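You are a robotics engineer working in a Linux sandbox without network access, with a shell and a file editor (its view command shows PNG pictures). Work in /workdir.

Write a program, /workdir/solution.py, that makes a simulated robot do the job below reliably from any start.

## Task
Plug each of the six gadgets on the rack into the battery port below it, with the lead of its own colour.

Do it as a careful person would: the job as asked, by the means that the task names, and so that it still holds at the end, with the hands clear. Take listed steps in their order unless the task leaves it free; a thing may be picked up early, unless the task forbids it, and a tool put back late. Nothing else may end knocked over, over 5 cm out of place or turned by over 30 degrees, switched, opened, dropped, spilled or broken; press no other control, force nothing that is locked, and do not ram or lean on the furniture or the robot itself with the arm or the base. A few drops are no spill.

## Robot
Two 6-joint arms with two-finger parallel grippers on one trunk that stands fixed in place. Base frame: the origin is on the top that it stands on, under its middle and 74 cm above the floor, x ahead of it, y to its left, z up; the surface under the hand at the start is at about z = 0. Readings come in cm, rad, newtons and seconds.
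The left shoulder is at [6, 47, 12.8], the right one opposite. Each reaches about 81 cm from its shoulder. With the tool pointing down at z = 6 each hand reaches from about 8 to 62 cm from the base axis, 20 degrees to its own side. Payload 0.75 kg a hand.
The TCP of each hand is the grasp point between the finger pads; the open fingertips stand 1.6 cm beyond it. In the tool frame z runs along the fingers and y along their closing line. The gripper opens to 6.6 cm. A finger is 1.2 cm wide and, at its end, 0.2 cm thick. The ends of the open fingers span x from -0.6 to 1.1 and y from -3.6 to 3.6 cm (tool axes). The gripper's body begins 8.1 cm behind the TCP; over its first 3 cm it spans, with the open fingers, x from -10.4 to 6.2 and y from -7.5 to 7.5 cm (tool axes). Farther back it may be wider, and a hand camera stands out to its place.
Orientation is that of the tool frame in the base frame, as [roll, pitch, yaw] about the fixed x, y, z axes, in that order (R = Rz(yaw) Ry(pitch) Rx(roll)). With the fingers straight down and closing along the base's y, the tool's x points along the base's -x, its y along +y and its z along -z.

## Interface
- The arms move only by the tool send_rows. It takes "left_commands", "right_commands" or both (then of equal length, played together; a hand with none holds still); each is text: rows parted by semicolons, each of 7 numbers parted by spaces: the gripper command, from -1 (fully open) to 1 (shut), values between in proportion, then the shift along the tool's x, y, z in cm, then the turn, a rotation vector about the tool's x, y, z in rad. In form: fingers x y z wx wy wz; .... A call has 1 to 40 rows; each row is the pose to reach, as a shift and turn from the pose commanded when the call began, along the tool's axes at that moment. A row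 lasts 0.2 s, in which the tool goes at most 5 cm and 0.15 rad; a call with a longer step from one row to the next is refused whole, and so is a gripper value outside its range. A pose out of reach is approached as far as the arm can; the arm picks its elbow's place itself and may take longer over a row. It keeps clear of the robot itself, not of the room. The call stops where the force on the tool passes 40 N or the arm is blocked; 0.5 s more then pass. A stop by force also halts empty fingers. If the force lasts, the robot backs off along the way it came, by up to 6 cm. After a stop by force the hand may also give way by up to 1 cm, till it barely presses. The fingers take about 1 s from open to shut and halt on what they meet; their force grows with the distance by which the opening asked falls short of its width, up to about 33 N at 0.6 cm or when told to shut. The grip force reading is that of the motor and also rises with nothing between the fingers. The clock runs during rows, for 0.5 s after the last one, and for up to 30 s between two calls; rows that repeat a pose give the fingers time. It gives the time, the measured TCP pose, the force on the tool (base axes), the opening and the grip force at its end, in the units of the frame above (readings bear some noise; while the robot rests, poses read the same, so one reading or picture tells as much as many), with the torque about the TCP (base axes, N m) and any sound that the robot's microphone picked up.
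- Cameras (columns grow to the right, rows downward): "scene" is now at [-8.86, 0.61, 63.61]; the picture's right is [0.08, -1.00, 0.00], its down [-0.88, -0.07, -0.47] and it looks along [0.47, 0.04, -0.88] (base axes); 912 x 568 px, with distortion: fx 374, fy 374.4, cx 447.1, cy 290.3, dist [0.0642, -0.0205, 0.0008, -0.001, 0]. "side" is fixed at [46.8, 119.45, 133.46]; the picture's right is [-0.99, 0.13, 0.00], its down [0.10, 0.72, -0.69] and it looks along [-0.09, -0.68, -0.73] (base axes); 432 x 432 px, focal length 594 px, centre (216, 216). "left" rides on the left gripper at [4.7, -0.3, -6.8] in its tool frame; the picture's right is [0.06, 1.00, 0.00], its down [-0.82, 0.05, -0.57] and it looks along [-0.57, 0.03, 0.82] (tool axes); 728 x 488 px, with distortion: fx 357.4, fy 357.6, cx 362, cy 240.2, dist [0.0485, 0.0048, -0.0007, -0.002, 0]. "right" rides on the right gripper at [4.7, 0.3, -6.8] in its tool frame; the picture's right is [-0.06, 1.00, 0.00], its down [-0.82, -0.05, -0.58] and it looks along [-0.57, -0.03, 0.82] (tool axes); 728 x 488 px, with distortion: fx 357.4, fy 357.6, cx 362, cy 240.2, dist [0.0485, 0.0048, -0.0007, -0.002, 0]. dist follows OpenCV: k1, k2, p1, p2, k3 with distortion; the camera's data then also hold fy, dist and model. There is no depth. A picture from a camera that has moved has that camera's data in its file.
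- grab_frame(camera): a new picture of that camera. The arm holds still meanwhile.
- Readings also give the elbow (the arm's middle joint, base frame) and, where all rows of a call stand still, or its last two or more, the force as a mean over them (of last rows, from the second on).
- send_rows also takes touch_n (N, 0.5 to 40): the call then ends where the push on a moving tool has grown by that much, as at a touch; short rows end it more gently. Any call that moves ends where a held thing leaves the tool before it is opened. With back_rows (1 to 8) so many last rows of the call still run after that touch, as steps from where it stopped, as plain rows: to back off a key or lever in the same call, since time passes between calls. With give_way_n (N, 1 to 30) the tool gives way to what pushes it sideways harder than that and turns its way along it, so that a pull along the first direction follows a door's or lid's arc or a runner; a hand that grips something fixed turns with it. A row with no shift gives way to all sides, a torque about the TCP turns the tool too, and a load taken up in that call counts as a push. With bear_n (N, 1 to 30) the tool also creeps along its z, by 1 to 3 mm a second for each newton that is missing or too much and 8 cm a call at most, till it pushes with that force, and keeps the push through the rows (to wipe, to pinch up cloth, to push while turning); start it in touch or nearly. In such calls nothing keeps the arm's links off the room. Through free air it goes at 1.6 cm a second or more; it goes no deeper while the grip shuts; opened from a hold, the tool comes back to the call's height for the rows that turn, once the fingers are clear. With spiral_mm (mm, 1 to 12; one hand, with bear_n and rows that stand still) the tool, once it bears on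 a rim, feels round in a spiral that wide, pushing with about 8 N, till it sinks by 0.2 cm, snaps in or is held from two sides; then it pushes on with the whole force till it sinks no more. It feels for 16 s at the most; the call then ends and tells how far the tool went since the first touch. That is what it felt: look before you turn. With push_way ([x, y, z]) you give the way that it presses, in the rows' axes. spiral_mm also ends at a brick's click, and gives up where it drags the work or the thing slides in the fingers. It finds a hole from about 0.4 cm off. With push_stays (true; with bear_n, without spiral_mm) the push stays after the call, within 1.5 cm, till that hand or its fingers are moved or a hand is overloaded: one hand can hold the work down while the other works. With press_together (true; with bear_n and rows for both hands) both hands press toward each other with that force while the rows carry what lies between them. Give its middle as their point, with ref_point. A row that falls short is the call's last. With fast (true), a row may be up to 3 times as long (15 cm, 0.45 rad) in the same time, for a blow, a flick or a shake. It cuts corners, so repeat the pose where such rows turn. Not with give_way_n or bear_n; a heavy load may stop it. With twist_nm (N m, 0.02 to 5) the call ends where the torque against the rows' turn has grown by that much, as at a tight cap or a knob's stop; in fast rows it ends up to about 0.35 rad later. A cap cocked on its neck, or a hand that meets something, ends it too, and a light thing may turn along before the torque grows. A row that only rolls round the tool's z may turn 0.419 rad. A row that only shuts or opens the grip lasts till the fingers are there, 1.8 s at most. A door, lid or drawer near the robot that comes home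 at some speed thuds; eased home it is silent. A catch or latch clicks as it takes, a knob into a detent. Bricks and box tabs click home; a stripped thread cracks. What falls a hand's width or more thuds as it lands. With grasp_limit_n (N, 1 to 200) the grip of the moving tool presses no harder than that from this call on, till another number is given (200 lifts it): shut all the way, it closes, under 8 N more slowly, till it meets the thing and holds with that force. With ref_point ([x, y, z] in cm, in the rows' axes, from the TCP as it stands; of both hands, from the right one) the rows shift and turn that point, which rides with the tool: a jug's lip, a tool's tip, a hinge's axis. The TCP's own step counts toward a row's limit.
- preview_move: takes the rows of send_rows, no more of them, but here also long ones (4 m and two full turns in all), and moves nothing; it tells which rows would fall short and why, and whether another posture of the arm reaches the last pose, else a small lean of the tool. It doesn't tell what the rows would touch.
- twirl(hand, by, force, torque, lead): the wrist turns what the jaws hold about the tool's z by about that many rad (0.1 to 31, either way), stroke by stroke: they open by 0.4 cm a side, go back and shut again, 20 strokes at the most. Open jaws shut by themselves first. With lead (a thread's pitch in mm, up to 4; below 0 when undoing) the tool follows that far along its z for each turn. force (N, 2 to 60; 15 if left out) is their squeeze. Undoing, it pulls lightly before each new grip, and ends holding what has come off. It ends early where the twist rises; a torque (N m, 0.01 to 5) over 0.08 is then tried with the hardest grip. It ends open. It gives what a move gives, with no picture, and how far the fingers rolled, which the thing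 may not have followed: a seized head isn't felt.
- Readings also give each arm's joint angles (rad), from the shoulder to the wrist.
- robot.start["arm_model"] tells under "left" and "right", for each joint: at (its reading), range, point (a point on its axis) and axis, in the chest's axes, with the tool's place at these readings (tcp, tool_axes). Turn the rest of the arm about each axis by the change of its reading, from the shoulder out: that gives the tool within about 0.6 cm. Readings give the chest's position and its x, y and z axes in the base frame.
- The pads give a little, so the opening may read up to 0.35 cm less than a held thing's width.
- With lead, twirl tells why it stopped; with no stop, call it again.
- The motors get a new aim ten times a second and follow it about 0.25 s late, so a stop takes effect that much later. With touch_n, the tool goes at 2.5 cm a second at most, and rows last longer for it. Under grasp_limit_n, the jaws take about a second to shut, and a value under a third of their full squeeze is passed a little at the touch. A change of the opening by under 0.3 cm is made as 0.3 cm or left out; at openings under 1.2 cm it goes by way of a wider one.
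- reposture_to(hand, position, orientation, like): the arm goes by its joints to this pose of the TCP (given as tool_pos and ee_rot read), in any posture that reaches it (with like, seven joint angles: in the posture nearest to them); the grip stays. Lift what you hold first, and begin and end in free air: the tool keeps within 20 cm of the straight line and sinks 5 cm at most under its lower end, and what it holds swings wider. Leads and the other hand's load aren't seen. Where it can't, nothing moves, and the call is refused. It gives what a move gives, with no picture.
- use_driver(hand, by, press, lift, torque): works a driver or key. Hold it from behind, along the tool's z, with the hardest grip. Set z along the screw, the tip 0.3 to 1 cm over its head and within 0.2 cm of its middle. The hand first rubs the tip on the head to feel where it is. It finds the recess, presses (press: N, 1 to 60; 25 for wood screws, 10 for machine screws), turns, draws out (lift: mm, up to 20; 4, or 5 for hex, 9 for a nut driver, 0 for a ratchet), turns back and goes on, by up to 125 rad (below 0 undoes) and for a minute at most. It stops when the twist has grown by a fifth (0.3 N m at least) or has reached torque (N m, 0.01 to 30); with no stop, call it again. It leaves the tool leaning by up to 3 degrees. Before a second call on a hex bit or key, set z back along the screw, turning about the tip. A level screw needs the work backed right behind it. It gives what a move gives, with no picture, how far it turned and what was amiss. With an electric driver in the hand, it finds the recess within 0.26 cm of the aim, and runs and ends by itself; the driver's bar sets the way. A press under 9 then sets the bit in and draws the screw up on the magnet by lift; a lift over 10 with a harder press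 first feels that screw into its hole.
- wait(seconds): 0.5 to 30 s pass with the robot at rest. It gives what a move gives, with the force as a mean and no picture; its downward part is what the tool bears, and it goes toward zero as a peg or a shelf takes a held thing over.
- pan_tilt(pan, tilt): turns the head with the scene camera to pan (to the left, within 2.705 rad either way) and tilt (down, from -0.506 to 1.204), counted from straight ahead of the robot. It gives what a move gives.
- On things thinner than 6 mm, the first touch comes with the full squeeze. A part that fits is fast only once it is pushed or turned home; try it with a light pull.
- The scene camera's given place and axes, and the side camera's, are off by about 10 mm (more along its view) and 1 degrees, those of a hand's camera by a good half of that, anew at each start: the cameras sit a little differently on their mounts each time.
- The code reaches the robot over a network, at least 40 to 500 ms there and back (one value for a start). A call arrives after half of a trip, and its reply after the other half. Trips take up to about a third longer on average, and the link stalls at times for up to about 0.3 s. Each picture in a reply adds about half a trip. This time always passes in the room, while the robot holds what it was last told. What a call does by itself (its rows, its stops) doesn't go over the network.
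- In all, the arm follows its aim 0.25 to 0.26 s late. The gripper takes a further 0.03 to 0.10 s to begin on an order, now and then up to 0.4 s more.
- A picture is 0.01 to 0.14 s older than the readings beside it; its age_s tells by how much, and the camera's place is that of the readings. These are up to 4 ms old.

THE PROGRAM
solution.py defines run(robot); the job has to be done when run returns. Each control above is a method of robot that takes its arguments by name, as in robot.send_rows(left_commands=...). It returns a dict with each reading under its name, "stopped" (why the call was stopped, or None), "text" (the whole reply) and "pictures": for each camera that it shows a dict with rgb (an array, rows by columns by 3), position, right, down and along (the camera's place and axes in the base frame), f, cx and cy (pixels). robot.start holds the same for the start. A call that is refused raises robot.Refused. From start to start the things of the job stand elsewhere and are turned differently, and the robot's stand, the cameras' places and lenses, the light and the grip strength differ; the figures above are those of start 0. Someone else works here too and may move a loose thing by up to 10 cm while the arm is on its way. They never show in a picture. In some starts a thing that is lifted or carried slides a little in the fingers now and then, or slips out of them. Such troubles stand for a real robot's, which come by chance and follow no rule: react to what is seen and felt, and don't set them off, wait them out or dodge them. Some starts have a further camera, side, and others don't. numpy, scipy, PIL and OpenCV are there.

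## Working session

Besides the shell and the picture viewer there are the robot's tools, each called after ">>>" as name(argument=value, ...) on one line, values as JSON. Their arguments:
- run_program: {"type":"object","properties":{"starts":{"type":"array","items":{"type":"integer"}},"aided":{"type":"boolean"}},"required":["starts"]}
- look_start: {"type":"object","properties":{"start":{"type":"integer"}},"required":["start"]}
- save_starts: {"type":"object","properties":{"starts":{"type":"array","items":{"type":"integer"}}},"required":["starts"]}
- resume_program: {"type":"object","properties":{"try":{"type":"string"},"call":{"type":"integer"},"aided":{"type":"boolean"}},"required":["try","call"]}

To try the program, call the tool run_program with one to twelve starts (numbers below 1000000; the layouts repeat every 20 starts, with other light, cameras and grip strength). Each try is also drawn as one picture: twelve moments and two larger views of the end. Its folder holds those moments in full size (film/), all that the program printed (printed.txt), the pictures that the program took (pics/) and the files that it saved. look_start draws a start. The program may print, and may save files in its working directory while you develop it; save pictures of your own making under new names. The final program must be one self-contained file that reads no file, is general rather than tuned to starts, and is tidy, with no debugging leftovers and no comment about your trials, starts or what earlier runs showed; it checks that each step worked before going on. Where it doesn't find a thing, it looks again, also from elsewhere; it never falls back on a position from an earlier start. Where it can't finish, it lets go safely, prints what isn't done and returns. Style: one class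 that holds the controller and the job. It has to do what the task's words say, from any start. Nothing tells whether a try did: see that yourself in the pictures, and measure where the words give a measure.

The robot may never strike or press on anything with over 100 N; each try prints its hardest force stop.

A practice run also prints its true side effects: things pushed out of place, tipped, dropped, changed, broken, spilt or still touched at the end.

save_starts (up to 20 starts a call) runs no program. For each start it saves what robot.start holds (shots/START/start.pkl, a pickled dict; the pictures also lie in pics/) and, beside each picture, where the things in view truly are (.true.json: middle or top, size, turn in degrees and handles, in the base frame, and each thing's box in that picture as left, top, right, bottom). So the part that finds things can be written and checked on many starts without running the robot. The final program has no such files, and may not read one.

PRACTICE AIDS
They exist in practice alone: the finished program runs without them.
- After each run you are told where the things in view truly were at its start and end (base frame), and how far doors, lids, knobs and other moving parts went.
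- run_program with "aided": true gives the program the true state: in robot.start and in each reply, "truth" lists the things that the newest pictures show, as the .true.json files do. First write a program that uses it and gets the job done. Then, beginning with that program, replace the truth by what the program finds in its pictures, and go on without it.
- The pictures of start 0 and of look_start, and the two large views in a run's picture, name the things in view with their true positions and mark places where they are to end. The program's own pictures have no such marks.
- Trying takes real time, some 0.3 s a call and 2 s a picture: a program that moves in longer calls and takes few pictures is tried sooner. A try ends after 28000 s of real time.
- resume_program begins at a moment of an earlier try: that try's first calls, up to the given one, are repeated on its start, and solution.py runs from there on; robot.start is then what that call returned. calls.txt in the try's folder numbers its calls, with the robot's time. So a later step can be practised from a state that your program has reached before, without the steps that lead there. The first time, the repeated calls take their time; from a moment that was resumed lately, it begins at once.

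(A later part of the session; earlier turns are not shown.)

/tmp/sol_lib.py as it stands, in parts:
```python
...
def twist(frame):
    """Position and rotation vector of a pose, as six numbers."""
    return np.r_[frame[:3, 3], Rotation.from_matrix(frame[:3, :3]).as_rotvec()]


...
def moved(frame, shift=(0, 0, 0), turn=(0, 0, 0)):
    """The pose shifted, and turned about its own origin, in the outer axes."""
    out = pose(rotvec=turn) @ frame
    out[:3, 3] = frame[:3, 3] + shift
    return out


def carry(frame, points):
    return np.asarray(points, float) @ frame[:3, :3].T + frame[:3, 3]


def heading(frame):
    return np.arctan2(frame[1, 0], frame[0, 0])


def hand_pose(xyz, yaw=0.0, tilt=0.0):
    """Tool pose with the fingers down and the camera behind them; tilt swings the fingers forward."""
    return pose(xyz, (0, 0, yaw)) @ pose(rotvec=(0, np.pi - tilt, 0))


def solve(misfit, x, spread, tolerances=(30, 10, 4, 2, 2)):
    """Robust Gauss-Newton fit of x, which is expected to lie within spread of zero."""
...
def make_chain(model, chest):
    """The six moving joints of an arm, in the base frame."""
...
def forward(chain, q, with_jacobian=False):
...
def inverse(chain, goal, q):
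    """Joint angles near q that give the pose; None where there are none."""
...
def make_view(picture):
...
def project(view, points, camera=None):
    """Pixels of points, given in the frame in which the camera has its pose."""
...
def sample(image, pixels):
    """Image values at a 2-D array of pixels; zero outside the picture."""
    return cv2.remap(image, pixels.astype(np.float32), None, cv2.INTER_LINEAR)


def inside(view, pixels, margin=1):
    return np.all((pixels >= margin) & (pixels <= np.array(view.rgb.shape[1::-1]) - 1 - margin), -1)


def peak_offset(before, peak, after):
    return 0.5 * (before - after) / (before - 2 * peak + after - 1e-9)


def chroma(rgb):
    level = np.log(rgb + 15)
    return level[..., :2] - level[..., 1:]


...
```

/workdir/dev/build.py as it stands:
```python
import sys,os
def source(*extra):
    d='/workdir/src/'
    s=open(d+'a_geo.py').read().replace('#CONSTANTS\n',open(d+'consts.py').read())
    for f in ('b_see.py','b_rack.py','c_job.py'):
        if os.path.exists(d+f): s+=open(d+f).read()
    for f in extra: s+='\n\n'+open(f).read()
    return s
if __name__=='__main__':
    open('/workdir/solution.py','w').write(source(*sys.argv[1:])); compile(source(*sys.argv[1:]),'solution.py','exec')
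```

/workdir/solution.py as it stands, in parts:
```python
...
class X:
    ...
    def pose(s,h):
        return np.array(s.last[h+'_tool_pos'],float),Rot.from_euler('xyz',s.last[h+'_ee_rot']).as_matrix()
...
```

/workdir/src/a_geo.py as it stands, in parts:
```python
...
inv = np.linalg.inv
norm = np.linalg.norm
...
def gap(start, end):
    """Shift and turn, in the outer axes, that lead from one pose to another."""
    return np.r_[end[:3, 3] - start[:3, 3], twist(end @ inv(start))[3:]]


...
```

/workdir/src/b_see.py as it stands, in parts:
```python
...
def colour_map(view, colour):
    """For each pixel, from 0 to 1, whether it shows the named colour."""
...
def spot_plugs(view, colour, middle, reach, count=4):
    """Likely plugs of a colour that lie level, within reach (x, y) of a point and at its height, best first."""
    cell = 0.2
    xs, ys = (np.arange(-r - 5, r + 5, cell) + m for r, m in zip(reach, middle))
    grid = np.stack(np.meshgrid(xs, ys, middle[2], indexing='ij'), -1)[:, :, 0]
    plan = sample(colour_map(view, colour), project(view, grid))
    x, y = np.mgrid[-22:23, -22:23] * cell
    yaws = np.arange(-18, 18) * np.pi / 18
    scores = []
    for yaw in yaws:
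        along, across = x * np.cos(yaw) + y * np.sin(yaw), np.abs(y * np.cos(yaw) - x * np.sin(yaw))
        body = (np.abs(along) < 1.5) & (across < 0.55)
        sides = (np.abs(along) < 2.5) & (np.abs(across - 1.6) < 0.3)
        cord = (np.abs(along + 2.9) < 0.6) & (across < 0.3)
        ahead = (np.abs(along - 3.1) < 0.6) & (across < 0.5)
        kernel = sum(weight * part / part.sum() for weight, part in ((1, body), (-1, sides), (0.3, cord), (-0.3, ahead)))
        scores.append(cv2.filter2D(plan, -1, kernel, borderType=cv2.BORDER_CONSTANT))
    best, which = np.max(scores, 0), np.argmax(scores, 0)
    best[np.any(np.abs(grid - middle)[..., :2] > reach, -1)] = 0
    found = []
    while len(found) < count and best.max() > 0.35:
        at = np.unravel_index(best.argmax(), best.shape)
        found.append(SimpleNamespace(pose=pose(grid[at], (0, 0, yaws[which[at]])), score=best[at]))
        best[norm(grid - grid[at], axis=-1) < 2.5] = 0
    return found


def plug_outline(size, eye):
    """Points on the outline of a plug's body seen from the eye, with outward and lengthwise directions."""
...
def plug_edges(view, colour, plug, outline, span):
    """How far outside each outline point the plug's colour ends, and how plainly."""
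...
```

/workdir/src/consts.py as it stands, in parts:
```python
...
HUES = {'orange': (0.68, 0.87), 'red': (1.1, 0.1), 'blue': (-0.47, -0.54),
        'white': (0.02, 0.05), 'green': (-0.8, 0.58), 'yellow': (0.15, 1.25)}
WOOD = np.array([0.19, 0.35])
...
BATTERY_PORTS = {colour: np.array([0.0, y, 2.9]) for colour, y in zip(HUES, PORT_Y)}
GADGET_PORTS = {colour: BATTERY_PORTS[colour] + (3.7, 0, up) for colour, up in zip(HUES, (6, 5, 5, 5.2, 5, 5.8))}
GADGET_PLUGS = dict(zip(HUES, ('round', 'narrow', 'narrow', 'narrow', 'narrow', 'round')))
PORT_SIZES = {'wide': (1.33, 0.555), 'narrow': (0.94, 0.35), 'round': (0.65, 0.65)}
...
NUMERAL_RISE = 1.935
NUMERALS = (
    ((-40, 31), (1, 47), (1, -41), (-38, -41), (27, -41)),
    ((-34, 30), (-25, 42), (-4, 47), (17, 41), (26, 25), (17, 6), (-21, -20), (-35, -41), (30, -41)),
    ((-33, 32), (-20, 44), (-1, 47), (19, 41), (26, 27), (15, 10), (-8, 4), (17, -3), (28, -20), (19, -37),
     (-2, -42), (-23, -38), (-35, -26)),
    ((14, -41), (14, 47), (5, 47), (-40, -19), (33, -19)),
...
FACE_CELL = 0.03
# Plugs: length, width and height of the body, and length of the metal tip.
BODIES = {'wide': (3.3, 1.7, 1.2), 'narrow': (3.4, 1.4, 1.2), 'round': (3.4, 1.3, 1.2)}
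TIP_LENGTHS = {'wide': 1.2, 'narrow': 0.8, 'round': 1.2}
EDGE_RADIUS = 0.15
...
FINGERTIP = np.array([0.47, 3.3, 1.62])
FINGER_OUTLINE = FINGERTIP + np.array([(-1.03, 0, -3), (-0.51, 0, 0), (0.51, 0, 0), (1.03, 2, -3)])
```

```bash
cd /workdir; python3 - <<'E'
s=open('src/consts.py').read()
s=s.replace("""BODIES = {'wide': (3.3, 1.7, 1.2), 'narrow': (3.4, 1.4, 1.2), 'round': (3.4, 1.3, 1.2)}
TIP_LENGTHS = {'wide': 1.2, 'narrow': 0.8, 'round': 1.2}""","""BODIES = {'wide': (2.8, 1.7, 1.2), 'narrow': (2.8, 1.4, 1.2), 'round': (2.8, 1.3, 1.2)}
TIP_LENGTHS = {'wide': 0.9, 'narrow': 0.6, 'round': 1.0}""")
s+='''
FULL_OPENING = 6.6
PICK_OPENING = 3.2
PICK_TILT = 0.2
ROW_TIME = 0.2
# How far each joint's aim has to be ahead of it before it overcomes its friction, in rad.
STICTION = np.array([3.5, 12, 8, 18, 7, 12]) / 1000
# Height of a held plug at which the rest of its lead hangs clear of everything on the table.
CARRY_HEIGHT = 42
'''
open('src/consts.py','w').write(s)
s=open('src/b_see.py').read()
s=s.replace("""        body = (np.abs(along) < 1.5) & (across < 0.55)
        sides = (np.abs(along) < 2.5) & (np.abs(across - 1.6) < 0.3)
        cord = (np.abs(along + 2.9) < 0.6) & (across < 0.3)
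        ahead = (np.abs(along - 3.1) < 0.6) & (across < 0.5)
""","""        body = (np.abs(along) < 1.3) * (across < 0.65) * (0.1 + across)
        sides = (np.abs(along) < 2.2) & (np.abs(across - 1.6) < 0.3)
        cord = (np.abs(along + 2.5) < 0.6) & (across < 0.3)
        ahead = (np.abs(along - 2.7) < 0.6) & (across < 0.5)
""")
s+='''

def fit_plug(views, colour, size, start, spread, spans=(0.6, 0.3, 0.12)):
    """Pose of a plug's body near the start pose, and the share of its outline that the pictures bear out."""
    def placed(x):
        return start @ pose(x[:3], x[3:])

    def misfit(x):
        return np.concatenate([np.sum((project(view, carry(placed(x), points)) - seen) * normals, 1)
                               for view, points, seen, normals in edges]) / 0.03

    x = np.zeros(6)
    for span in spans:
        plug, edges, count = placed(x), [], 0
        for view in views:
            outline = plug_outline(size, carry(inv(plug), view.pose[:3, 3]))
            offsets, plain = plug_edges(view, colour, plug, outline, span)
            count += len(offsets)
            points, outward, lengthwise, offsets = (part[plain > 0.2] for part in (*outline, offsets))
            seen = points + outward * offsets[:, None]
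            seen, out, along = (project(view, carry(plug, seen + 0.01 * way)) for way in (0, outward, lengthwise))
            normals = (along - seen)[:, ::-1] * (1, -1)
            edges.append((view, points, seen, 0.01 * normals / np.sum(normals * (out - seen), 1, keepdims=True)))
        if len(misfit(x)) < 8:
            return start, 0.0
        x = solve(misfit, x, spread, (span * 25, span * 12, span * 12))
    return placed(x), np.sum(1 / (1 + (misfit(x) / 2.5) ** 2)) / count
'''
open('src/b_see.py','w').write(s)
E
cat > src/b_rack.py <<'E'


# ------------------------------------------------------------------------------------------ rack and fingertips

def face_grid(half_width, half_height):
    """Offsets from a point of the rack's front to the cells of an upright picture around it."""
    y, z = np.meshgrid(*(-np.arange(-half, half + 1) * FACE_CELL for half in (half_width, half_height)))
    return np.stack([0 * y, y, z], -1)


def make_marks():
    """The ports and numerals on the rack's front, each with a picture of how it looks."""
    def port(kind):
        half = np.array(PORT_SIZES[kind]) / 2
        offsets = np.abs(face_grid(*np.round((half + 0.27) / FACE_CELL))[..., 1:])
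        outside = norm(offsets, axis=-1) - half[0] if kind == 'round' else np.max(offsets - half, -1)
        return np.clip(outside / FACE_CELL + 0.5, 0, 1).astype(np.float32)

    marks = []
    for colour, strokes in zip(HUES, NUMERALS):
        numeral = cv2.polylines(np.ones((111, 123), np.float32), [np.array(strokes) * (1, -1) + (61, 55)], False, 0, 16)
        marks += [SimpleNamespace(at=GADGET_PORTS[colour], look=port(GADGET_PLUGS[colour]), colour=colour),
                  SimpleNamespace(at=BATTERY_PORTS[colour], look=port('wide'), colour=None),
                  SimpleNamespace(at=BATTERY_PORTS[colour] + (0, 0, NUMERAL_RISE), colour=None,
                                  look=cv2.resize(numeral, (41, 37), interpolation=cv2.INTER_AREA))]
    return marks


MARKS = make_marks()


def match_mark(view, brightness, mark, span):
    """Pixel at which a mark shows best within span of where it is expected, and how well it matches there."""
    pixels = project(view, mark.at + np.diag((0, FACE_CELL, FACE_CELL)))
    far = span > 3
    if not inside(view, pixels[0], 5) or far and mark.colour in (None, 'white'):
        return pixels[0], 0
    blur = 1 / np.maximum(norm(pixels[1:] - pixels[0], axis=1), 0.05)
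    look = cv2.GaussianBlur(mark.look, (0, 0), blur[0], sigmaY=blur[1], borderType=cv2.BORDER_REPLICATE)
    k = int(span / FACE_CELL)
    face = sample(brightness, project(view, mark.at + face_grid(look.shape[1] // 2 + k, look.shape[0] // 2 + k)))
    match = cv2.matchTemplate(face, look, cv2.TM_CCOEFF_NORMED)
    if far:
        around = sample(colour_map(view, mark.colour), project(view, mark.at + face_grid(k, k)))
        match *= cv2.blur(around, (70, 30)) > 0.5
    i, j = np.unravel_index(match.argmax(), match.shape)
    if not (0 < i < 2 * k and 0 < j < 2 * k):
        return pixels[0], 0
    shift = (0, j - k + peak_offset(*match[i, j - 1:j + 2]), i - k + peak_offset(*match[i - 1:i + 2, j]))
    return project(view, mark.at - np.array(shift) * FACE_CELL), match[i, j]


def sight_rack(view, spans, spread=(1.5, 1.5, 1.5, 0.07, 0.07, 0.07), least=0.75):
    """Corrects the view's pose by the rack's marks. Gives the marks that agree and their pixels."""
    def misfit(x):
        return (project(view, points, start @ pose(x[:3], x[3:])) - pixels) / 0.5

    start, x, brightness = view.pose, np.zeros(6), view.rgb.max(2)
    for span in spans:
        found = [(mark.at, *match_mark(view, brightness, mark, span)) for mark in MARKS]
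        found = [(point, pixel) for point, pixel, match in found if match > least]
        if not found:
            return np.zeros((0, 3)), np.zeros((0, 2))
        points, pixels = (np.array(part) for part in zip(*found))
        x = solve(misfit, x, spread, (100, 30, 10, 4, 2, 2))
        view.pose = start @ pose(x[:3], x[3:])
    agree = norm(misfit(x), axis=1) < 4
    return points[agree], pixels[agree]


def spot_rack(view):
    """Rough pose of the rack in the base frame, from the row of coloured gadgets."""
    probes = {}
    for colour, (x, y, z) in GADGET_PORTS.items():
        if colour != 'white':
            half, top = 1.6 if colour == 'orange' else 2.8, 2 * z - 7.4
            rows = [(x + deep, y + off, top, 1) for deep in (0.3, 2.8, 5.3) for off in (-half, 0, half)]
            rows += [(x, y + off, 7.8, 1) for off in (-half, half)]
            rows += [(x, y + off, 6.6, -0.5) for off in (-half, 0, half)]
            rows += [(x + 1.3, y + off, top, -0.5) for off in (-half - 1.3, half + 1.3)]
            probes[colour] = np.array(rows).T, cv2.GaussianBlur(colour_map(view, colour), (0, 0), 1.5)
    best = np.array([33.0, 0, 0])
    for counts, steps in (((12, 16, 6), (1.5, 1.5, 0.06)), ((5, 5, 4), (0.3, 0.3, 0.015))):
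        tries = best + np.array(list(product(*(range(-n, n + 1) for n in counts)))) * steps
        cos, sin, score = np.cos(tries[:, 2:]), np.sin(tries[:, 2:]), 0
        for (x, y, z, weight), share in probes.values():
            points = np.stack([tries[:, :1] + cos * x - sin * y, tries[:, 1:2] + sin * x + cos * y, z + 0 * cos], -1)
            score = score + sample(share, project(view, points, view.given)) @ weight
        best = tries[np.argmax(score)]
    return pose((*best[:2], 0), (0, 0, best[2]))


def table_colour(view):
    """How the bare table before the rack looks to this camera."""
    pixels = project(view, np.stack(np.meshgrid(np.arange(-16, -2, 0.5), np.arange(-20, 20, 0.5), 0), -1)[:, :, 0])
    rgb = sample(cv2.blur(view.rgb, (5, 5)), pixels)[inside(view, pixels)]
    hues = chroma(rgb[(rgb[:, 1] > 60) & (rgb[:, 0] < 240)])
    hues = hues[norm(hues - WOOD, axis=1) < 0.25]
    return np.median(hues, 0) if len(hues) > 20 else WOOD


def spot_fingertips(views, mount):
    """Pixels of the two open fingertips, which alone stay sharp in the mean of several pictures."""
    def fine(image):
        return image - cv2.GaussianBlur(image, (0, 0), 5)

    mean = np.log(np.mean([view.rgb.max(2) for view in views], 0) + 10)
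    half, span, found = 40, 75, []
    for mirror in ((1, -1, 1), (1, 1, 1)):
        tip = project(views[0], FINGERTIP * mirror, mount)
        outline = (project(views[0], FINGER_OUTLINE * mirror, mount) - tip + half + 0.5) * 4 - 0.5
        look = cv2.fillPoly(np.ones((8 * half + 4,) * 2, np.float32), [np.round(outline).astype(np.int32)], 0)
        look = cv2.GaussianBlur(cv2.resize(look, None, fx=0.25, fy=0.25, interpolation=cv2.INTER_AREA), (0, 0), 1)
        patch = cv2.getRectSubPix(mean, (2 * (half + span) + 1,) * 2, tuple(np.round(tip)))
        match = cv2.matchTemplate(fine(patch), fine(look), cv2.TM_CCOEFF_NORMED)
        i, j = np.add(np.unravel_index(match[1:-1, 1:-1].argmax(), (2 * span - 1,) * 2), 1)
        if match[i, j] < 0.35:
            raise RuntimeError('a fingertip does not show in its camera')
        found.append(np.round(tip) - span + (j + peak_offset(*match[i, j - 1:j + 2]),
                                             i + peak_offset(*match[i - 1:i + 2, j])))
    return np.array(found)
E
cat > src/c_job.py <<'E'


class LeadPlugger:
    """Moves the two arms and does the job. Poses are in the rack frame, where nothing else is said."""

    def __init__(self, robot):
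        self.robot = robot
        self.arms = [self.make_arm(name, side) for name, side in (('left', 1), ('right', -1))]
        self.rack = None
        self.plugged = set()
        self.note(robot.start)
        for arm in self.arms:
            arm.aim = arm.read

    def make_arm(self, name, side):
        start = self.robot.start
        chain = make_chain(start['arm_model'][name], np.array(start['chest position'], float))
        return SimpleNamespace(name=name, side=side, chain=chain, q=chain.at, offsets=np.zeros(6), rack=np.eye(4),
                               mount=None, wood=WOOD, opening=FULL_OPENING, held=None, aim_known=False)

    # -------------------------------------------------------------------------------------------------- moving

    def note(self, reply):
        """Takes over the readings of a reply."""
        self.reply = reply
        for arm in self.arms:
            turn = Rotation.from_euler('xyz', reply[f'{arm.name}_ee_rot']).as_rotvec()
            arm.read = pose(reply[f'{arm.name}_tool_pos'], turn)
            rough = np.array(reply[f'{arm.name}_joint angles'], float)[arm.chain.joints]
            exact = inverse(arm.chain, arm.read, rough)
            arm.q = rough if exact is None else exact
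            arm.width = reply[f'{arm.name}_width']
            arm.force = np.array(reply[f'{arm.name}_contact_force'], float)

    @staticmethod
    def tool(arm, q=None):
        """Where the tool truly is at the joint readings q."""
        return inv(arm.rack) @ forward(arm.chain, (arm.q if q is None else q) + arm.offsets)

    @staticmethod
    def joints(arm, goal, near=None):
        """Joint readings at which the tool truly has the pose; None where it is out of reach."""
        chain, goal = arm.chain, arm.rack @ goal
        shoulder, elbow, wrist = chain.points[[1, 2, 4]]
        out = carry(goal @ inv(chain.tool), wrist) - shoulder
        if norm(out) > norm(elbow - shoulder) + norm(wrist - elbow) - 1.5:
            return None
        if near is None:
            swing = np.arctan2(out[1], out[0]) - np.arctan2(*(wrist - shoulder)[1::-1])
            near = chain.at.copy()
            near[0] += swing * chain.axes[0, 2]
            near[5] += (heading(goal @ inv(chain.tool)) - swing) * chain.axes[5, 2]
            near[5] = (near[5] + np.pi) % (2 * np.pi) - np.pi
        q = inverse(chain, goal, near + arm.offsets)
        if q is None:
            return None
        q = q - arm.offsets
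        return q if np.all((q > chain.limits[:, 0] + 0.06) & (q < chain.limits[:, 1] - 0.06)) else None

    def route(self, arm, goals, speed):
        """Times and joint readings along straight lines through the goals.

        Where a pose is out of reach, the fingers lean away from the shoulder by as much as it takes.
        """
        here = before = self.tool(arm)
        shoulder = carry(inv(arm.rack), arm.chain.points[1])
        times, path, lean = [0], [arm.q], 0
        for goal in goals:
            way = gap(here, goal)
            steps = int(max(norm(way[:3]) / 2, norm(way[3:]) / 0.1)) + 1
            for part in np.outer(np.arange(1, steps + 1) / steps, way):
                wanted = moved(here, part[:3], part[3:])
                axis = np.cross(wanted[:3, 3] - shoulder, (0, 0, 1))
                for lean in np.arange(max(0, lean - 0.15), 0.01 + max(0, wanted[2, 3] - 4) / 20, 0.05):
                    leaning = moved(wanted, turn=axis / norm(axis) * lean)
                    q = self.joints(arm, leaning, path[-1])
                    if q is not None:
                        break
                else:
                    raise RuntimeError(f'the {arm.name} hand cannot reach {wanted[:3, 3].round(1)}')
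                step = gap(before, leaning)
                times.append(times[-1] + max(norm(step[:3]) / speed, norm(step[3:]) / 0.55, 1e-3))
                path.append(q)
                before = leaning
            here = goal
        return np.array(times), np.array(path)

    def move(self, arm, *goals, speed=16, calm=False, **options):
        """Moves the tool through the goals. A calm move is smoothed over the swing of a hanging lead."""
        times, path = self.route(arm, goals, speed)
        clock = np.linspace(0, times[-1], int(times[-1] / ROW_TIME) + 2)
        path = np.transpose([np.interp(clock, times, joint) for joint in path.T])
        for rows in (5, 6) if calm else (2,):
            path = np.transpose([np.convolve(np.pad(joint, rows - 1, 'edge'), np.ones(rows) / rows, 'valid')
                                 for joint in path.T])
        aimed = inverse(arm.chain, arm.aim, arm.q)
        lead = np.zeros(6) if aimed is None else np.clip(aimed - arm.q, -3 * STICTION, 3 * STICTION)
        low, high, aims = np.minimum(lead, -STICTION), np.maximum(lead, STICTION), []
        if times[-1] > 1:
            low, high = -STICTION, STICTION
        for last, q in zip(path, path[1:]):
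            lead = np.clip(lead + (q - last) * STICTION / 0.001, low, high)
            aims.append(forward(arm.chain, q + lead))
        for first in range(0, len(aims), 36):
            self.send(arm, aims[first:first + 36], **options)

    def send(self, arm, aims, **options):
        """Sends poses, given as the robot reads them, as rows."""
        rows, last = [], arm.aim
        for aim in aims:
            way = gap(last, aim)
            steps = int(max(norm(way[:3]) / 4.8, norm(way[3:]) / 0.135)) + 1
            rows += [twist(inv(arm.aim) @ moved(last, way[:3] * k / steps, way[3:] * k / steps))
                     for k in range(1, steps + 1)]
            last = aim
        grip = 1 - 2 * arm.opening / FULL_OPENING
        text = ';'.join(' '.join(f'{value:.5f}' for value in (grip, *row)) for row in rows)
        self.note(self.robot.send_rows(**{f'{arm.name}_commands': text}, **options))
        arm.aim = last
        halt = self.reply['stopped'] or next((key for key in self.reply if 'as far as' in key), None)
        if halt or 'bear_n' in options:
            arm.aim, arm.aim_known = arm.read, False
        if halt and not options:
            raise RuntimeError(f'the {arm.name} arm stopped: {halt}')

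    def resync(self, arm):
        """After a stop the robot's aim is not known; in free air, this sets it to where the tool is."""
        if not arm.aim_known:
            aim = arm.read
            self.note(self.robot.reposture_to(hand=arm.name, position=list(self.reply[f'{arm.name}_tool_pos']),
                                              orientation=list(self.reply[f'{arm.name}_ee_rot']),
                                              like=list(self.reply[f'{arm.name}_joint angles'])))
            arm.aim, arm.aim_known = aim, True

    def set_fingers(self, arm, opening):
        arm.opening = opening
        self.send(arm, [arm.aim] * 2)

    def park(self, arm):
        """Takes the hand up and out to its own side, clear of the table's middle and of the head's view."""
        here = self.tool(arm)
        goal = inv(arm.rack) @ hand_pose((30, 48 * arm.side, 24))
        if norm(gap(here, goal)[:3]) > 4:
            self.move(arm, moved(here, (0, 0, max(0, 18 - here[2, 3]))), goal, speed=20)
        self.resync(arm)

    # ------------------------------------------------------------------------------------------------- looking

    def grab(self, camera):
        return make_view(self.robot.grab_frame(camera=camera)['pictures'][camera])

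    def overview(self):
        """A picture from the head, tied to the rack."""
        view = self.grab('scene')
        rough = spot_rack(view)
        view.pose = inv(rough) @ view.given
        view.wood = table_colour(view)
        points, pixels = sight_rack(view, (1.5, 0.6, 0.3), (1, 1, 1.5, 0.02, 0.02, 0.02), 0.7)
        if len(points) < 4:
            raise RuntimeError('the rack does not show in the head camera')

        def placed(x):
            return rough @ pose((x[0], x[1], 0), (0, 0, x[2]))

        def camera(x):
            return inv(placed(x)) @ view.given @ pose(x[3:6], x[6:])

        x = solve(lambda x: (project(view, points, camera(x)) - pixels) / 0.4, np.zeros(9),
                  (9, 9, 1, 0.7, 0.7, 2, 0.012, 0.012, 0.012))
        view.pose, view.rack = camera(x), placed(x)
        return view

    def look(self, arm):
        """A picture from a hand."""
        view = self.grab(arm.name)
        if arm.mount is None:
            arm.mount = arm.given_mount = inv(arm.read) @ view.given
        view.q = arm.q
        view.pose, view.wood = self.tool(arm) @ arm.mount, arm.wood
        return view

    def survey(self, arm):
        """Looks at the rack from several places, to learn where it stands and how the arm's readings err."""
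        arm.rack, arm.errors, arm.sightings, arm.fingertips = self.rack, np.zeros(15), [], None
        arm.opening = FULL_OPENING
        middle, views = carry(inv(self.rack), (self.rack[0, 3], 0, 0))[1] * arm.side, []
        stations = ((-12, max(9, middle + 14), 13, -0.2, 0.5, 0), (-8, 21, 8, -0.45, 0.25, -0.15),
                    (-5, 13, 13, 0.15, 0.2, 0.2), (-5, (13 + middle) / 2, 6, 0.3, 0.2, 0),
                    (-4, middle - 2, 11, -0.1, 0.35, -0.25), (-4, middle + 1, 5, 0, 0.2, 0),
                    (-9, 9, 11, -0.5, 0.45, 0.1), (-4, 16, 5, 0, 0.2, 0))
        for x, y, z, yaw, tilt, roll in stations:
            goal = moved(hand_pose((x, y * arm.side, z), yaw * arm.side, tilt), turn=(roll * arm.side, 0, 0))
            if self.joints(arm, goal) is None:
                continue
            self.move(arm, goal)
            views.append(self.look(arm))
            points, pixels = sight_rack(views[-1], (2, 1, 0.4) if arm.sightings else (5, 2, 1, 0.4))
            if len(points) >= (3 if arm.sightings else 5):
                arm.sightings.append((views[-1], points, pixels))
                self.calibrate(arm)
        if len(arm.sightings) < 4:
            raise RuntimeError(f'the rack does not show in the {arm.name} camera')
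        arm.wood = np.median([table_colour(view) for view, _, _ in arm.sightings], 0)
        for _ in range(2):
            arm.fingertips = spot_fingertips(views, arm.mount)
            self.calibrate(arm)

    def calibrate(self, arm):
        """Fits the rack's pose, the joints' offsets and the camera's mount to what the hand has seen."""
        def misfit(x):
            arm.rack = moved(self.rack, x[:3], (0, 0, x[3]))
            arm.offsets = np.r_[0, x[4:9]]
            arm.mount = moved(arm.given_mount, x[9:12], x[12:])
            errors = [(project(view, points, self.tool(arm, view.q) @ arm.mount) - pixels) / 1.5
                      for view, points, pixels in arm.sightings]
            if arm.fingertips is not None:
                tips = FINGERTIP * [(1, -1, 1), (1, 1, 1)]
                errors.append((project(arm.sightings[0][0], tips, arm.mount) - arm.fingertips) / 1.5)
            return np.vstack(errors)

        arm.errors = solve(misfit, arm.errors, (3, 3, 0.4, 0.1, 0.015, 0.015, 0.05, 0.05, 0.05) + (0.7,) * 3 + (0.01,) * 3)
        return misfit(arm.errors)

    # ------------------------------------------------------------------------------------------------- picking

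    @staticmethod
    def grasp_pose(plug):
        """Tool pose at which the fingertips straddle a lying plug, just clear of what it lies on."""
        return hand_pose(carry(plug, (-0.2, 0, 0)) - (0, 0, 0.25), heading(plug), PICK_TILT) @ pose(-FINGERTIP * (1, 0, 1))

    def pick(self, arm, colour, kind, plug):
        """Takes up the plug that lies about there."""
        arm.opening = FULL_OPENING
        goal = hand_pose(carry(plug, (-1, 0, 0)) + (0, 0, 8), heading(plug), -0.1)
        self.move(arm, moved(goal, (0, 0, 6)), goal)
        self.resync(arm)
        view = self.look(arm)
        spread = (1, 1, 0.3, 0.02, 0.02, 0.3)
        fits = [fit_plug([view], colour, BODIES[kind], found.pose, spread)
                for found in spot_plugs(view, colour, plug[:3, 3], (12, 12))]
        plug, share = max(fits, key=lambda fit: fit[1], default=(None, 0))
        if share < 0.6:
            raise RuntimeError(f'the {colour} {kind} plug does not show under the hand')
        arm.opening = PICK_OPENING
        self.move(arm, moved(self.grasp_pose(plug), (0, 0, 4)), moved(self.grasp_pose(plug), (0, 0, 2)), speed=8)
        plug, share = fit_plug([view, self.look(arm)], colour, BODIES[kind], plug, spread)
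        if share < 0.6:
            raise RuntimeError(f'the {colour} {kind} plug has moved')
        self.move(arm, moved(self.grasp_pose(plug), (0, 0, 0.5)), speed=4)
        self.move(arm, self.grasp_pose(plug), speed=2)
        self.set_fingers(arm, 0)
        x, _, z = carry(inv(self.tool(arm)), plug[:3, 3])
        axis = self.tool(arm)[:3, :3].T @ plug[:3, 0]
        arm.held = SimpleNamespace(colour=colour, kind=kind, pose=pose((x, 0, z), (0, np.arctan2(-axis[2], axis[0]), 0)))
        self.move(arm, moved(self.tool(arm), (0, 0, 3)), speed=6)
        self.check_held(arm)

    def check_held(self, arm):
        """Measures how the plug sits in the fingers."""
        held, view = arm.held, self.look(arm)
        view.pose = arm.mount
        held.pose, share = fit_plug([view], held.colour, BODIES[held.kind], held.pose, (0.3, 0.1, 0.1, 0.005, 0.05, 0.01))
        return share

    def holding(self, arm, xyz):
        """Tool pose that puts the held plug level at a point, facing the rack."""
        return pose(xyz) @ inv(arm.held.pose)

    def bring(self, arm, xyz):
        """Lifts the lead clear by its wide plug and lays it out behind the point to which that plug goes."""
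        x, y, _ = carry(self.tool(arm), arm.held.pose[:3, 3])
        self.move(arm, self.holding(arm, (x - 3, y, CARRY_HEIGHT)), speed=12, calm=True)
        x, y, z = xyz
        self.move(arm, self.holding(arm, (x, y - 5, CARRY_HEIGHT)), speed=12, calm=True)
        self.move(arm, *(self.holding(arm, point) for point in (
            (x, y - 5, 31), (x - 6, y - 5, 23), (x - 7, y - 1, 10), (x - 5, y, z + 1), xyz)), speed=9, calm=True)
E
cat > dev/hooks.py <<'E'
import pickle, time
np.set_printoptions(precision=2, suppress=True, linewidth=200)
LOG = []
_fit_plug = fit_plug
def fit_plug(views, colour, size, start, spread, *a, **k):
    r = _fit_plug(views, colour, size, start, spread, *a, **k)
    LOG.append(dict(t='fit', views=[(v.idx, v.pose, v.wood) for v in views], colour=colour, size=size, start=start, spread=spread, pose=r[0], share=r[1]))
    return r
class Logged(LeadPlugger):
    n = 0
    truth = {}
    def grab(self, camera):
        r = self.robot.grab_frame(camera=camera); v = make_view(r['pictures'][camera]); self.n += 1; v.idx = self.n
        self.truth = {t['name']: t for t in r.get('truth', [])}
        LOG.append(dict(t='pic', idx=self.n, cam=camera, pic={k: x for k, x in r['pictures'][camera].items() if k != 'rgb'}, truth=self.truth, time=self.reply['time_s'],
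                        tools={a.name: self.tool(a) for a in self.arms}, q={a.name: a.q for a in self.arms}, width={a.name: a.width for a in self.arms}))
        return v
    def send(self, arm, aims, **o):
        q0, a0 = arm.q, arm.aim
        try: return super().send(arm, aims, **o)
        finally:
            LOG.append(dict(t='send', arm=arm.name, q0=q0, q=arm.q, aim0=a0, aims=aims[-4:], known=arm.aim_known, tool=self.tool(arm), o=o, held=arm.held and arm.held.pose,
                            reply={k: x for k, x in self.reply.items() if k not in ('pictures', 'truth')}))
    def move(self, arm, *goals, **o):
        r = super().move(arm, *goals, **o)
        LOG[-1]['goal'] = goals[-1]; LOG[-1]['qgoal'] = self.joints(arm, goals[-1], arm.q)
        return r
    def survey(self, arm):
        super().survey(arm)
        e = self.calibrate(arm)
        print('survey', arm.name, [len(s[1]) for s in arm.sightings], 'rms', (e.std() * 1.5).round(2), arm.errors[:3], np.degrees(arm.errors[4:9]), arm.errors[9:12], 't', self.reply['time_s'])
        LOG.append(dict(t='cal', arm=arm.name, rack=arm.rack, offsets=arm.offsets, mount=arm.mount, chain=arm.chain, wood=arm.wood, scene=self.rack, tips=arm.fingertips, given_mount=arm.given_mount,
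                        sightings=[(v.idx, v.q, p, u) for v, p, u in arm.sightings]))
    def tr(self, colour, kind):
        t = self.truth.get(f'{colour} {kind} plug')
        return t and (t['centre'], t.get('yaw'), t.get('tilt'), round(t['foot_top_z'][1] - t['foot_top_z'][0], 1))
    def save(self):
        pickle.dump(LOG, open('log.pkl', 'wb'))
E
cat > dev/t1.py <<'E'
def run(robot):
    j = Logged(robot)
    try:
        for a in j.arms: j.park(a)
        j.note(robot.pan_tilt(pan=0, tilt=1.0))
        sv = j.overview(); j.rack = sv.rack
        print('rack', twist(j.rack))
        a = j.arms[0]; j.survey(a)
        c = 'blue' if j.rack[1, 3] > -5 else 'orange'
        F = spot_plugs(sv, c, (8, 38, 1.2), (20, 15), 2); print([(twist(f.pose), f.score) for f in F])
        f = max(F, key=lambda f: f.pose[0, 3])
        j.move(a, hand_pose((-6, 25, 18)))
        j.pick(a, c, 'wide', f.pose); print('held', twist(a.held.pose), a.width, j.tr(c, 'wide'))
        port = BATTERY_PORTS[c]
        j.bring(a, port - (4.5, 0, 0)); j.grab('scene'); print(j.tr(c, GADGET_PLUGS[c]))
        print(j.check_held(a), 'held', twist(a.held.pose))
        def rep(tag):
            P = j.tool(a) @ a.held.pose
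            print(tag, 'tip', carry(P, (2.3, 0, 0)) - port, np.degrees(twist(P)[3:]).round(1), 'F', a.force, 'lag', gap(a.read, a.aim)[:3], {k: v for k, v in j.reply.items() if k not in robot.start}, j.reply['stopped'] or '')
        for d in (1.2, 0.7, 0.3):
            j.move(a, j.holding(a, port - (2.3 + d, 0, 0)), speed=3); rep(f'd{d}')
        j.check_held(a); print(j.tr(c, 'wide'))
        way = a.rack[:3, 0]
        for k in range(12):
            j.send(a, [moved(a.aim, way * .15), moved(a.aim, way * .3)]); rep(f'p{k}')
            if a.force @ way < -28: break
        print(j.check_held(a), 'held', twist(a.held.pose), j.tr(c, 'wide'))
        for k in range(9):
            j.send(a, [moved(a.aim, -way * .35), moved(a.aim, -way * .7)]); rep(f'b{k}')
        print(j.check_held(a), 'held', twist(a.held.pose), j.tr(c, 'wide'))
        for off in ((0, 0, 0), (0, .2, .2)):
            for d in (2, 1.2, 0.6, 0.2):
                j.move(a, j.holding(a, port + off - (2.3 + d, 0, 0)), speed=3)
            rep('pre'); t = j.reply['time_s']
            j.send(a, [a.aim] * 3, bear_n=20, spiral_mm=4, push_way=list(a.aim[:3, :3].T @ way)); rep(f'spiral {j.reply["time_s"] - t:.1f}')
            print(j.check_held(a), 'held', twist(a.held.pose), j.tr(c, 'wide'))
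            j.send(a, [a.aim] * 3); rep('rest')
            j.send(a, [moved(a.aim, -way * .4 * k) for k in range(1, 11)]); rep('out'); t = j.reply['time_s']
            j.resync(a); rep(f'resync {j.reply["time_s"] - t:.1f}')
            print(j.check_held(a), 'held', twist(a.held.pose), j.tr(c, 'wide'))
        print('rack', twist(j.overview().rack))
    finally:
        j.save()
E
python3 dev/build.py dev/hooks.py dev/t1.py
cat > dev/fake.py <<'E'
"""dry run without pictures to catch slips"""
import sys,pickle,time; sys.path.insert(0,'/workdir')
import solution as S, numpy as np
st=pickle.load(open('shots/0/start.pkl','rb')); L=pickle.load(open('runs/004_start0/log.pkl','rb'))
class R:
    start=st
    def __init__(s): s.s=dict(st)
    def send_rows(s,**k):
        for a in J.arms:
            if a.name+'_commands' in k:
                rows=np.array([[float(x) for x in r.split()] for r in k[a.name+'_commands'].split(';')]); q=a.q
                for r in rows: T=a.aim@S.pose(r[1:4],r[4:]); q=S.inverse(a.chain,T,q)
                print(len(rows),T[:3,3],q)
                s.s[a.name+'_tool_pos']=T[:3,3]; s.s[a.name+'_ee_rot']=S.Rotation.from_matrix(T[:3,:3]).as_euler('xyz'); s.s[a.name+'_joint angles']=np.insert(q,2,0)
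        return s.s
    def reposture_to(s,**k): return s.s
    def grab_frame(s,camera): return dict(pictures={camera:L[0 if camera=='scene' else 3]['pic']})
J=S.LeadPlugger(R()); t=time.time()
for a in J.arms: J.park(a)
v=J.overview(); J.rack=v.rack; print(S.twist(v.rack),v.wood,time.time()-t)
for c in S.HUES: print(c,[(S.twist(f.pose)[[0,1,5]],round(float(f.score),2)) for f in S.spot_plugs(v,c,(0,0,1.2),(25,55))],time.time()-t)
a=J.arms[0]
try: J.survey(a)
except RuntimeError as e: print(e)
a.rack=J.rack; a.offsets*=0
P=S.pose((12,40,1.2)); J.move(a,J.grasp_pose(P)); a.held=S.SimpleNamespace(pose=S.inv(J.tool(a))@P); t=time.time(); J.bring(a,(-4.5,-1,2.9)); print(time.time()-t)
E
python3 dev/fake.py
```

```text
9 [29.59 47.71 24.05] [-0.05 -0.4   1.93  0.02  1.62 -0.05]
12 [ 29.59 -47.71  24.05] [-0.04 -0.4   1.93  0.02  1.62 -0.05]
[34.32  0.25  0.    0.    0.   -0.04] [0.27 0.43] 0.6088449954986572
orange [(array([10.2 , 28.8 ,  0.17]), 1.27), (array([ 2.6 , 25.6 ,  0.17]), 1.2), (array([20.2, 23.6,  0. ]), 1.06), (array([24.6 , 19.  , -0.17]), 1.05)] 1.0544395446777344
red [(array([ 14. , -34.6,   0. ]), 1.28), (array([  6.6, -37.8,   0. ]), 1.28), (array([  4.  , -37.4 ,   2.97]), 0.95), (array([ 11.4 , -34.4 ,   2.97]), 0.92)] 1.4562983512878418
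blue [(array([ 9.8 , 41.  ,  0.17]), 1.23), (array([ 2.2 , 38.  ,  0.17]), 1.19), (array([ 9.6 ,  2.6 , -1.75]), 0.89), (array([25.  ,  7.6 ,  1.57]), 0.89)] 1.8365213871002197
white [(array([ 14.2, -40.8,   0. ]), 1.28), (array([ 22.4 , -21.  ,  -1.57]), 1.28), (array([  6.6, -43.8,   0. ]), 1.28), (array([ 9.8 , 41.4 ,  0.17]), 1.11)] 2.2355563640594482
green [(array([10.  , 35.  ,  0.17]), 1.23), (array([ 2.4 , 31.8 ,  0.17]), 1.18), (array([24.6 , -8.4 , -0.17]), 0.93), (array([ 24.4 , -14.2 ,  -0.17]), 0.9)] 2.623703718185425
yellow [(array([ 13.8, -28.6,   0. ]), 1.3), (array([  6. , -31.6,   0. ]), 1.28), (array([-8.2 , 48.  , -3.14]), 1.05), (array([ 21.6 , -16.8 ,   0.17]), 0.98)] 3.06475830078125
13 [23.03 14.   12.98] [ 1.33 -0.05  2.06 -0.56  0.96  1.38]
5 [28.78 20.66  7.22] [ 0.82 -0.07  2.25  0.1   0.64  0.34]
8 [31.49 12.46 12.3 ] [ 1.05  0.34  1.48 -0.25  1.43  1.23]
4 [30.76  5.43  5.19] [ 1.09  0.5   1.45 -0.14  1.15  1.46]
6 [31.91 -3.05 11.13] [ 1.14  0.48  1.34 -0.18  0.91  1.16]
5 [31.72  0.23  4.13] [ 1.11  0.66  1.21 -0.12  1.2   1.14]
7 [27.34  8.93 10.86] [ 1.18  0.16  1.83 -0.35  0.9   0.83]
7 [32.27 15.6   3.92] [ 0.92  0.27  1.88 -0.12  0.89  1.03]
the rack does not show in the left camera
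10 [48.02 39.62  2.37] [ 0.18  0.3   1.91 -0.02  0.74  0.16]
27 [45.26 39.88 42.88] [ 0.2   0.18  0.63 -0.04  1.98  0.14]
30 [29.8  -5.43 43.71] [ 1.23  0.31  0.76 -0.29  1.09  1.29]
35 [29.9  -0.86  3.61] [ 1.17  0.66  1.23 -0.17  1.16  1.19]
0.3201310634613037
```

>>> run_program(starts=[0,3], aided=true)

```text
start 0: the program crashed; ended at 117 s after 72 calls; force stops 1, the hardest at 40 N; side effects: charge blue lead a is still touched; picture: runs/005_start0/film.png
truly, at the start (base frame, cm): orange lead middle [32.2, 26.7, 0.9]; orange wide plug middle [45.9, 27.8, 1.2], turned -90.0 degrees; orange round plug middle [38.4, 25.0, 1.2], turned -90.0 degrees; red lead middle [34.2, -36.7, 0.9]; red wide plug middle [47.9, -35.6, 1.2], turned -90.0 degrees; red narrow plug middle [40.2, -38.4, 1.2], turned -90.0 degrees; blue lead middle [32.2, 38.9, 0.9]; blue wide plug middle [46.0, 40.0, 1.2], turned -90.0 degrees; blue narrow plug middle [38.2, 37.2, 1.2], turned -90.0 degrees; white lead middle [34.2, -42.7, 0.9]; white wide plug middle [47.9, -41.7, 1.2], turned -90.0 degrees; white narrow plug middle [40.2, -44.5, 1.2], turned -90.0 degrees; green lead middle [32.2, 32.9, 0.9]; green wide plug middle [46.0, 33.9, 1.2], turned -90.0 degrees; green narrow plug middle [38.2, 31.1, 1.2], turned -90.0 degrees; yellow lead middle [34.2, -30.6, 0.9]
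truly, at the end (base frame, cm): orange lead middle [32.3, 26.7, 0.9]; orange wide plug middle [46.0, 27.9, 1.2], turned -90.0 degrees; orange round plug middle [38.4, 25.1, 1.2], turned -90.0 degrees; red lead middle [34.2, -36.7, 0.9]; red wide plug middle [47.9, -35.6, 1.2], turned -90.0 degrees; red narrow plug middle [40.2, -38.4, 1.2], turned -90.0 degrees; blue lead middle [19.4, 4.9, 0.7]; blue wide plug middle [33.8, 4.3, 3.0], turned -98.0 degrees; blue narrow plug middle [22.3, -1.8, 0.6], turned -110.0 degrees; white lead middle [34.2, -42.7, 0.9]; white wide plug middle [47.9, -41.7, 1.2], turned -90.0 degrees; white narrow plug middle [40.2, -44.5, 1.2], turned -90.0 degrees; green lead middle [32.3, 32.9, 0.9]; green wide plug middle [46.0, 34.0, 1.2], turned -90.0 degrees; green narrow plug middle [38.3, 31.2, 1.2], turned -90.0 degrees; yellow lead middle [34.2, -30.6, 0.9]
 0.11 -0.05  1.38] {"left joints allow a turn about the tool's z of": [4.189, -1.92]} 
b5 tip [-0.43  0.28 -0.46] [ 1.4 -2.   0.1] F [ 5.2 -8.  -2.8] lag [ 0.1  -0.32  1.64] {"left joints allow a turn about the tool's z of": [4.189, -1.745]} 
b6 tip [-1.11  0.24 -0.43] [ 1.4 -1.9  0.1] F [ 4.3 -8.2 -2.2] lag [ 0.08 -0.3   1.6 ] {"left joints allow a turn about the tool's z of": [4.189, -1.745]} 
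b7 tip [-1.83  0.26 -0.44] [ 1.4 -1.8  0.2] F [ 4.8 -8.9 -2.4] lag [ 0.1  -0.32  1.61] {"left joints allow a turn about the tool's z of": [4.189, -1.745]} 
b8 tip [-2.57  0.31 -0.42] [ 1.4 -1.8  0.2] F [ 4.7 -7.8 -1.4] lag [ 0.14 -0.39  1.59] {"left joints allow a turn about the tool's z of": [4.189, -1.745]} 
0.9541825687898011 held [ 0.21  0.01  1.3  -0.03 -2.94 -0.  ] ([30.6, 4.3, 2.6], -92.0, 95, 1.6)
pre tip [-0.06  0.38 -0.57] [ 1.5  0.2 -0.6] F [ 0.1  0.3 -2.4] lag [ 0.56 -0.34  1.56] {"left joints allow a turn about the tool's z of": [4.014, -1.92]} 
spiral 17.9 tip [ 0.69 -0.03 -0.23] [ 0.2  2.  -5.3] F [-15.9  -0.1 -15.1] lag [0. 0. 0.] {'left_mean force': [-12.68, 2.54, 0.34], 'right_mean force': [0.18, 0.06, 1.89], "left joints allow a turn about the tool's z of": [4.014, -2.094], 'the left tool went since the first touch': [0.47, 0.17, 0.15]} 
0.9237106056565837 held [ 0.25  0.    1.26 -0.02 -2.97  0.  ] ([33.8, 4.2, 2.9], -98.0, 93, 1.4)
rest tip [ 0.64 -0.06 -0.07] [ 0.2  0.2 -5.6] F [-15.3   0.1 -13.5] lag [ 0.    0.01 -0.05] {'left_mean force': [-15.58, -0.69, -13.8], 'right_mean force': [-0.04, -0.14, 2.19], "left joints allow a turn about the tool's z of": [4.014, -2.094]} 
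Traceback (most recent call last):
  File "solution.py", line 774, in run
    j.send(a, [moved(a.aim, -way * .4 * k) for k in range(1, 11)]); rep('out'); t = j.reply['time_s']
    ~~~~~~^^^^^^^^^^^^^^^^^^^^^^^^^^^^^^^^^^^^^^^^^^^^^^^^^^^^^^^^
  File "solution.py", line 716, in send
    try: return super().send(arm, aims, **o)
                ~~~~~~~~~~~~^^^^^^^^^^^^^^^^
  File "solution.py", line 542, in send
    raise RuntimeError(f'the {arm.name} arm stopped: {halt}')
RuntimeError: the left arm stopped: stopped in row 10 (left hand): the force on the tool passed its limit at 40 N (the readings are from after the stop); the commanded pose is now the measured one

start 3: the program crashed; ended at 153 s after 85 calls; force stops 0; side effects: charge blue lead a is still touched; picture: runs/005_start3/film.png
truly, at the start (base frame, cm): orange lead middle [26.5, 30.6, 0.9]; orange wide plug middle [40.2, 32.4, 1.2], turned -87.0 degrees; orange round plug middle [32.8, 29.2, 1.2], turned -87.0 degrees; red lead middle [28.0, -32.1, 0.9]; red wide plug middle [41.8, -32.0, 1.2], turned -94.0 degrees; red narrow plug middle [33.9, -34.3, 1.2], turned -94.0 degrees; blue lead middle [25.9, 42.9, 0.9]; blue wide plug middle [39.6, 44.6, 1.2], turned -87.0 degrees; blue narrow plug middle [32.0, 41.4, 1.2], turned -87.0 degrees; white lead middle [27.6, -38.1, 0.9]; white wide plug middle [41.4, -38.1, 1.2], turned -94.0 degrees; white narrow plug middle [33.5, -40.3, 1.2], turned -94.0 degrees; green lead middle [26.2, 36.8, 0.9]; green wide plug middle [39.9, 38.5, 1.2], turned -87.0 degrees; green narrow plug middle [32.3, 35.3, 1.2], turned -87.0 degrees; yellow lead middle [28.5, -26.0, 0.9]
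truly, at the end (base frame, cm): orange lead middle [26.7, 30.8, 0.9]; orange round plug middle [33.0, 29.5, 1.2], turned -86.0 degrees; red lead middle [28.0, -32.1, 0.9]; red wide plug middle [41.8, -32.0, 1.2], turned -94.0 degrees; red narrow plug middle [33.9, -34.3, 1.2], turned -94.0 degrees; blue lead middle [13.6, 7.1, 1.0]; blue wide plug middle [27.8, 6.8, 3.2], turned -93.0 degrees; blue narrow plug middle [17.1, 0.7, 0.6], turned -109.0 degrees; white lead middle [27.6, -38.1, 0.9]; white wide plug middle [41.4, -38.1, 1.2], turned -94.0 degrees; white narrow plug middle [33.5, -40.3, 1.2], turned -94.0 degrees; green lead middle [26.4, 37.0, 0.9]; green wide plug middle [40.0, 38.8, 1.2], turned -87.0 degrees; green narrow plug middle [32.5, 35.6, 1.2], turned -86.0 degrees; yellow lead middle [28.5, -26.0, 0.9]; yellow wide plug middle [42.3, -25.9, 1.2], turned -94.0 degrees
 stopped in row 3 (left hand): it sank and bears again, or is held from two sides; the commanded pose is now the measured one
0.8029183183036327 held [ 0.45 -0.02  1.39  0.01 -2.92  0.  ] ([28.3, 6.6, 3.0], -92.0, 90, 1.2)
rest tip [ 0.88 -0.05 -0.14] [-1.6  3.3 -2.7] F [ 0.1 -0.1  0.6] lag [0. 0. 0.] {'left_mean force': [0.39, -0.17, 1.44], 'right_mean force': [-0.76, 0.15, -0.46], "left joints allow a turn about the tool's z of": [4.189, -1.745]} 
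out tip [ 0.78  0.02 -0.01] [-3.   1.1 -1.7] F [ 26.5 -26.4  -6.9] lag [-3.85 -0.2  -0.01] {"left joints allow a turn about the tool's z of": [4.189, -1.745]} 
resync 0.9 tip [ 0.74  0.01 -0.05] [-3.   1.1 -1.8] F [-0.3  0.7  4.7] lag [0.03 0.   0.04] {} 
0.6893910881167077 held [ 0.43 -0.    1.33  0.02 -2.89  0.  ] ([28.2, 6.6, 3.0], -92.0, 90, 1.2)
pre tip [0.1  0.19 0.22] [ 0.2 -0.1 -0.3] F [  8.9 -13.5   1. ] lag [-0.93  0.33  0.26] {"left joints allow a turn about the tool's z of": [4.363, -1.571]} 
spiral 18.1 tip [0.41 0.17 0.25] [ 1.3  3.6 -4.2] F [-13.3  -1.1 -16.6] lag [0. 0. 0.] {'left_mean force': [-10.04, 0.88, 0.04], 'right_mean force': [-0.87, 0.14, -0.57], "left joints allow a turn about the tool's z of": [4.189, -1.745], 'the left tool went since the first touch': [0.38, 0.12, 0.2]} 
0.8768095694544916 held [ 0.44 -0.02  1.46  0.02 -2.78 -0.  ] ([27.9, 6.8, 3.3], -93.0, 82, 1.8)
rest tip [ 0.41  0.17 -0.11] [ 1.4  9.7 -4. ] F [-13.5  -1.7 -16. ] lag [-0.01  0.   -0.01] {'left_mean force': [-13.37, -1.68, -16.59], 'right_mean force': [-0.94, 0.22, -0.62], "left joints allow a turn about the tool's z of": [4.189, -1.745]} 
out tip [0.39 0.24 0.02] [ 0.4  7.6 -2.9] F [ 13.4 -31.9 -19.9] lag [-3.93 -0.19 -0.03] {"left joints allow a turn about the tool's z of": [4.363, -1.745]} 
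resync 1.0 tip [ 0.31  0.22 -0.01] [ 0.4  7.7 -3.3] F [-1.  -0.5  5.5] lag [0.07 0.01 0.02] {} 
0.8743765627081704 held [ 0.43 -0.02  1.48  0.03 -2.75 -0.  ] ([27.8, 6.8, 3.3], -93.0, 83, 1.7)
Traceback (most recent call last):
  File "solution.py", line 777, in run
    print('rack', twist(j.overview().rack))
                        ~~~~~~~~~~^^
  File "solution.py", line 578, in overview
    raise RuntimeError('the rack does not show in the head camera')
RuntimeError: the rack does not show in the head camera
```

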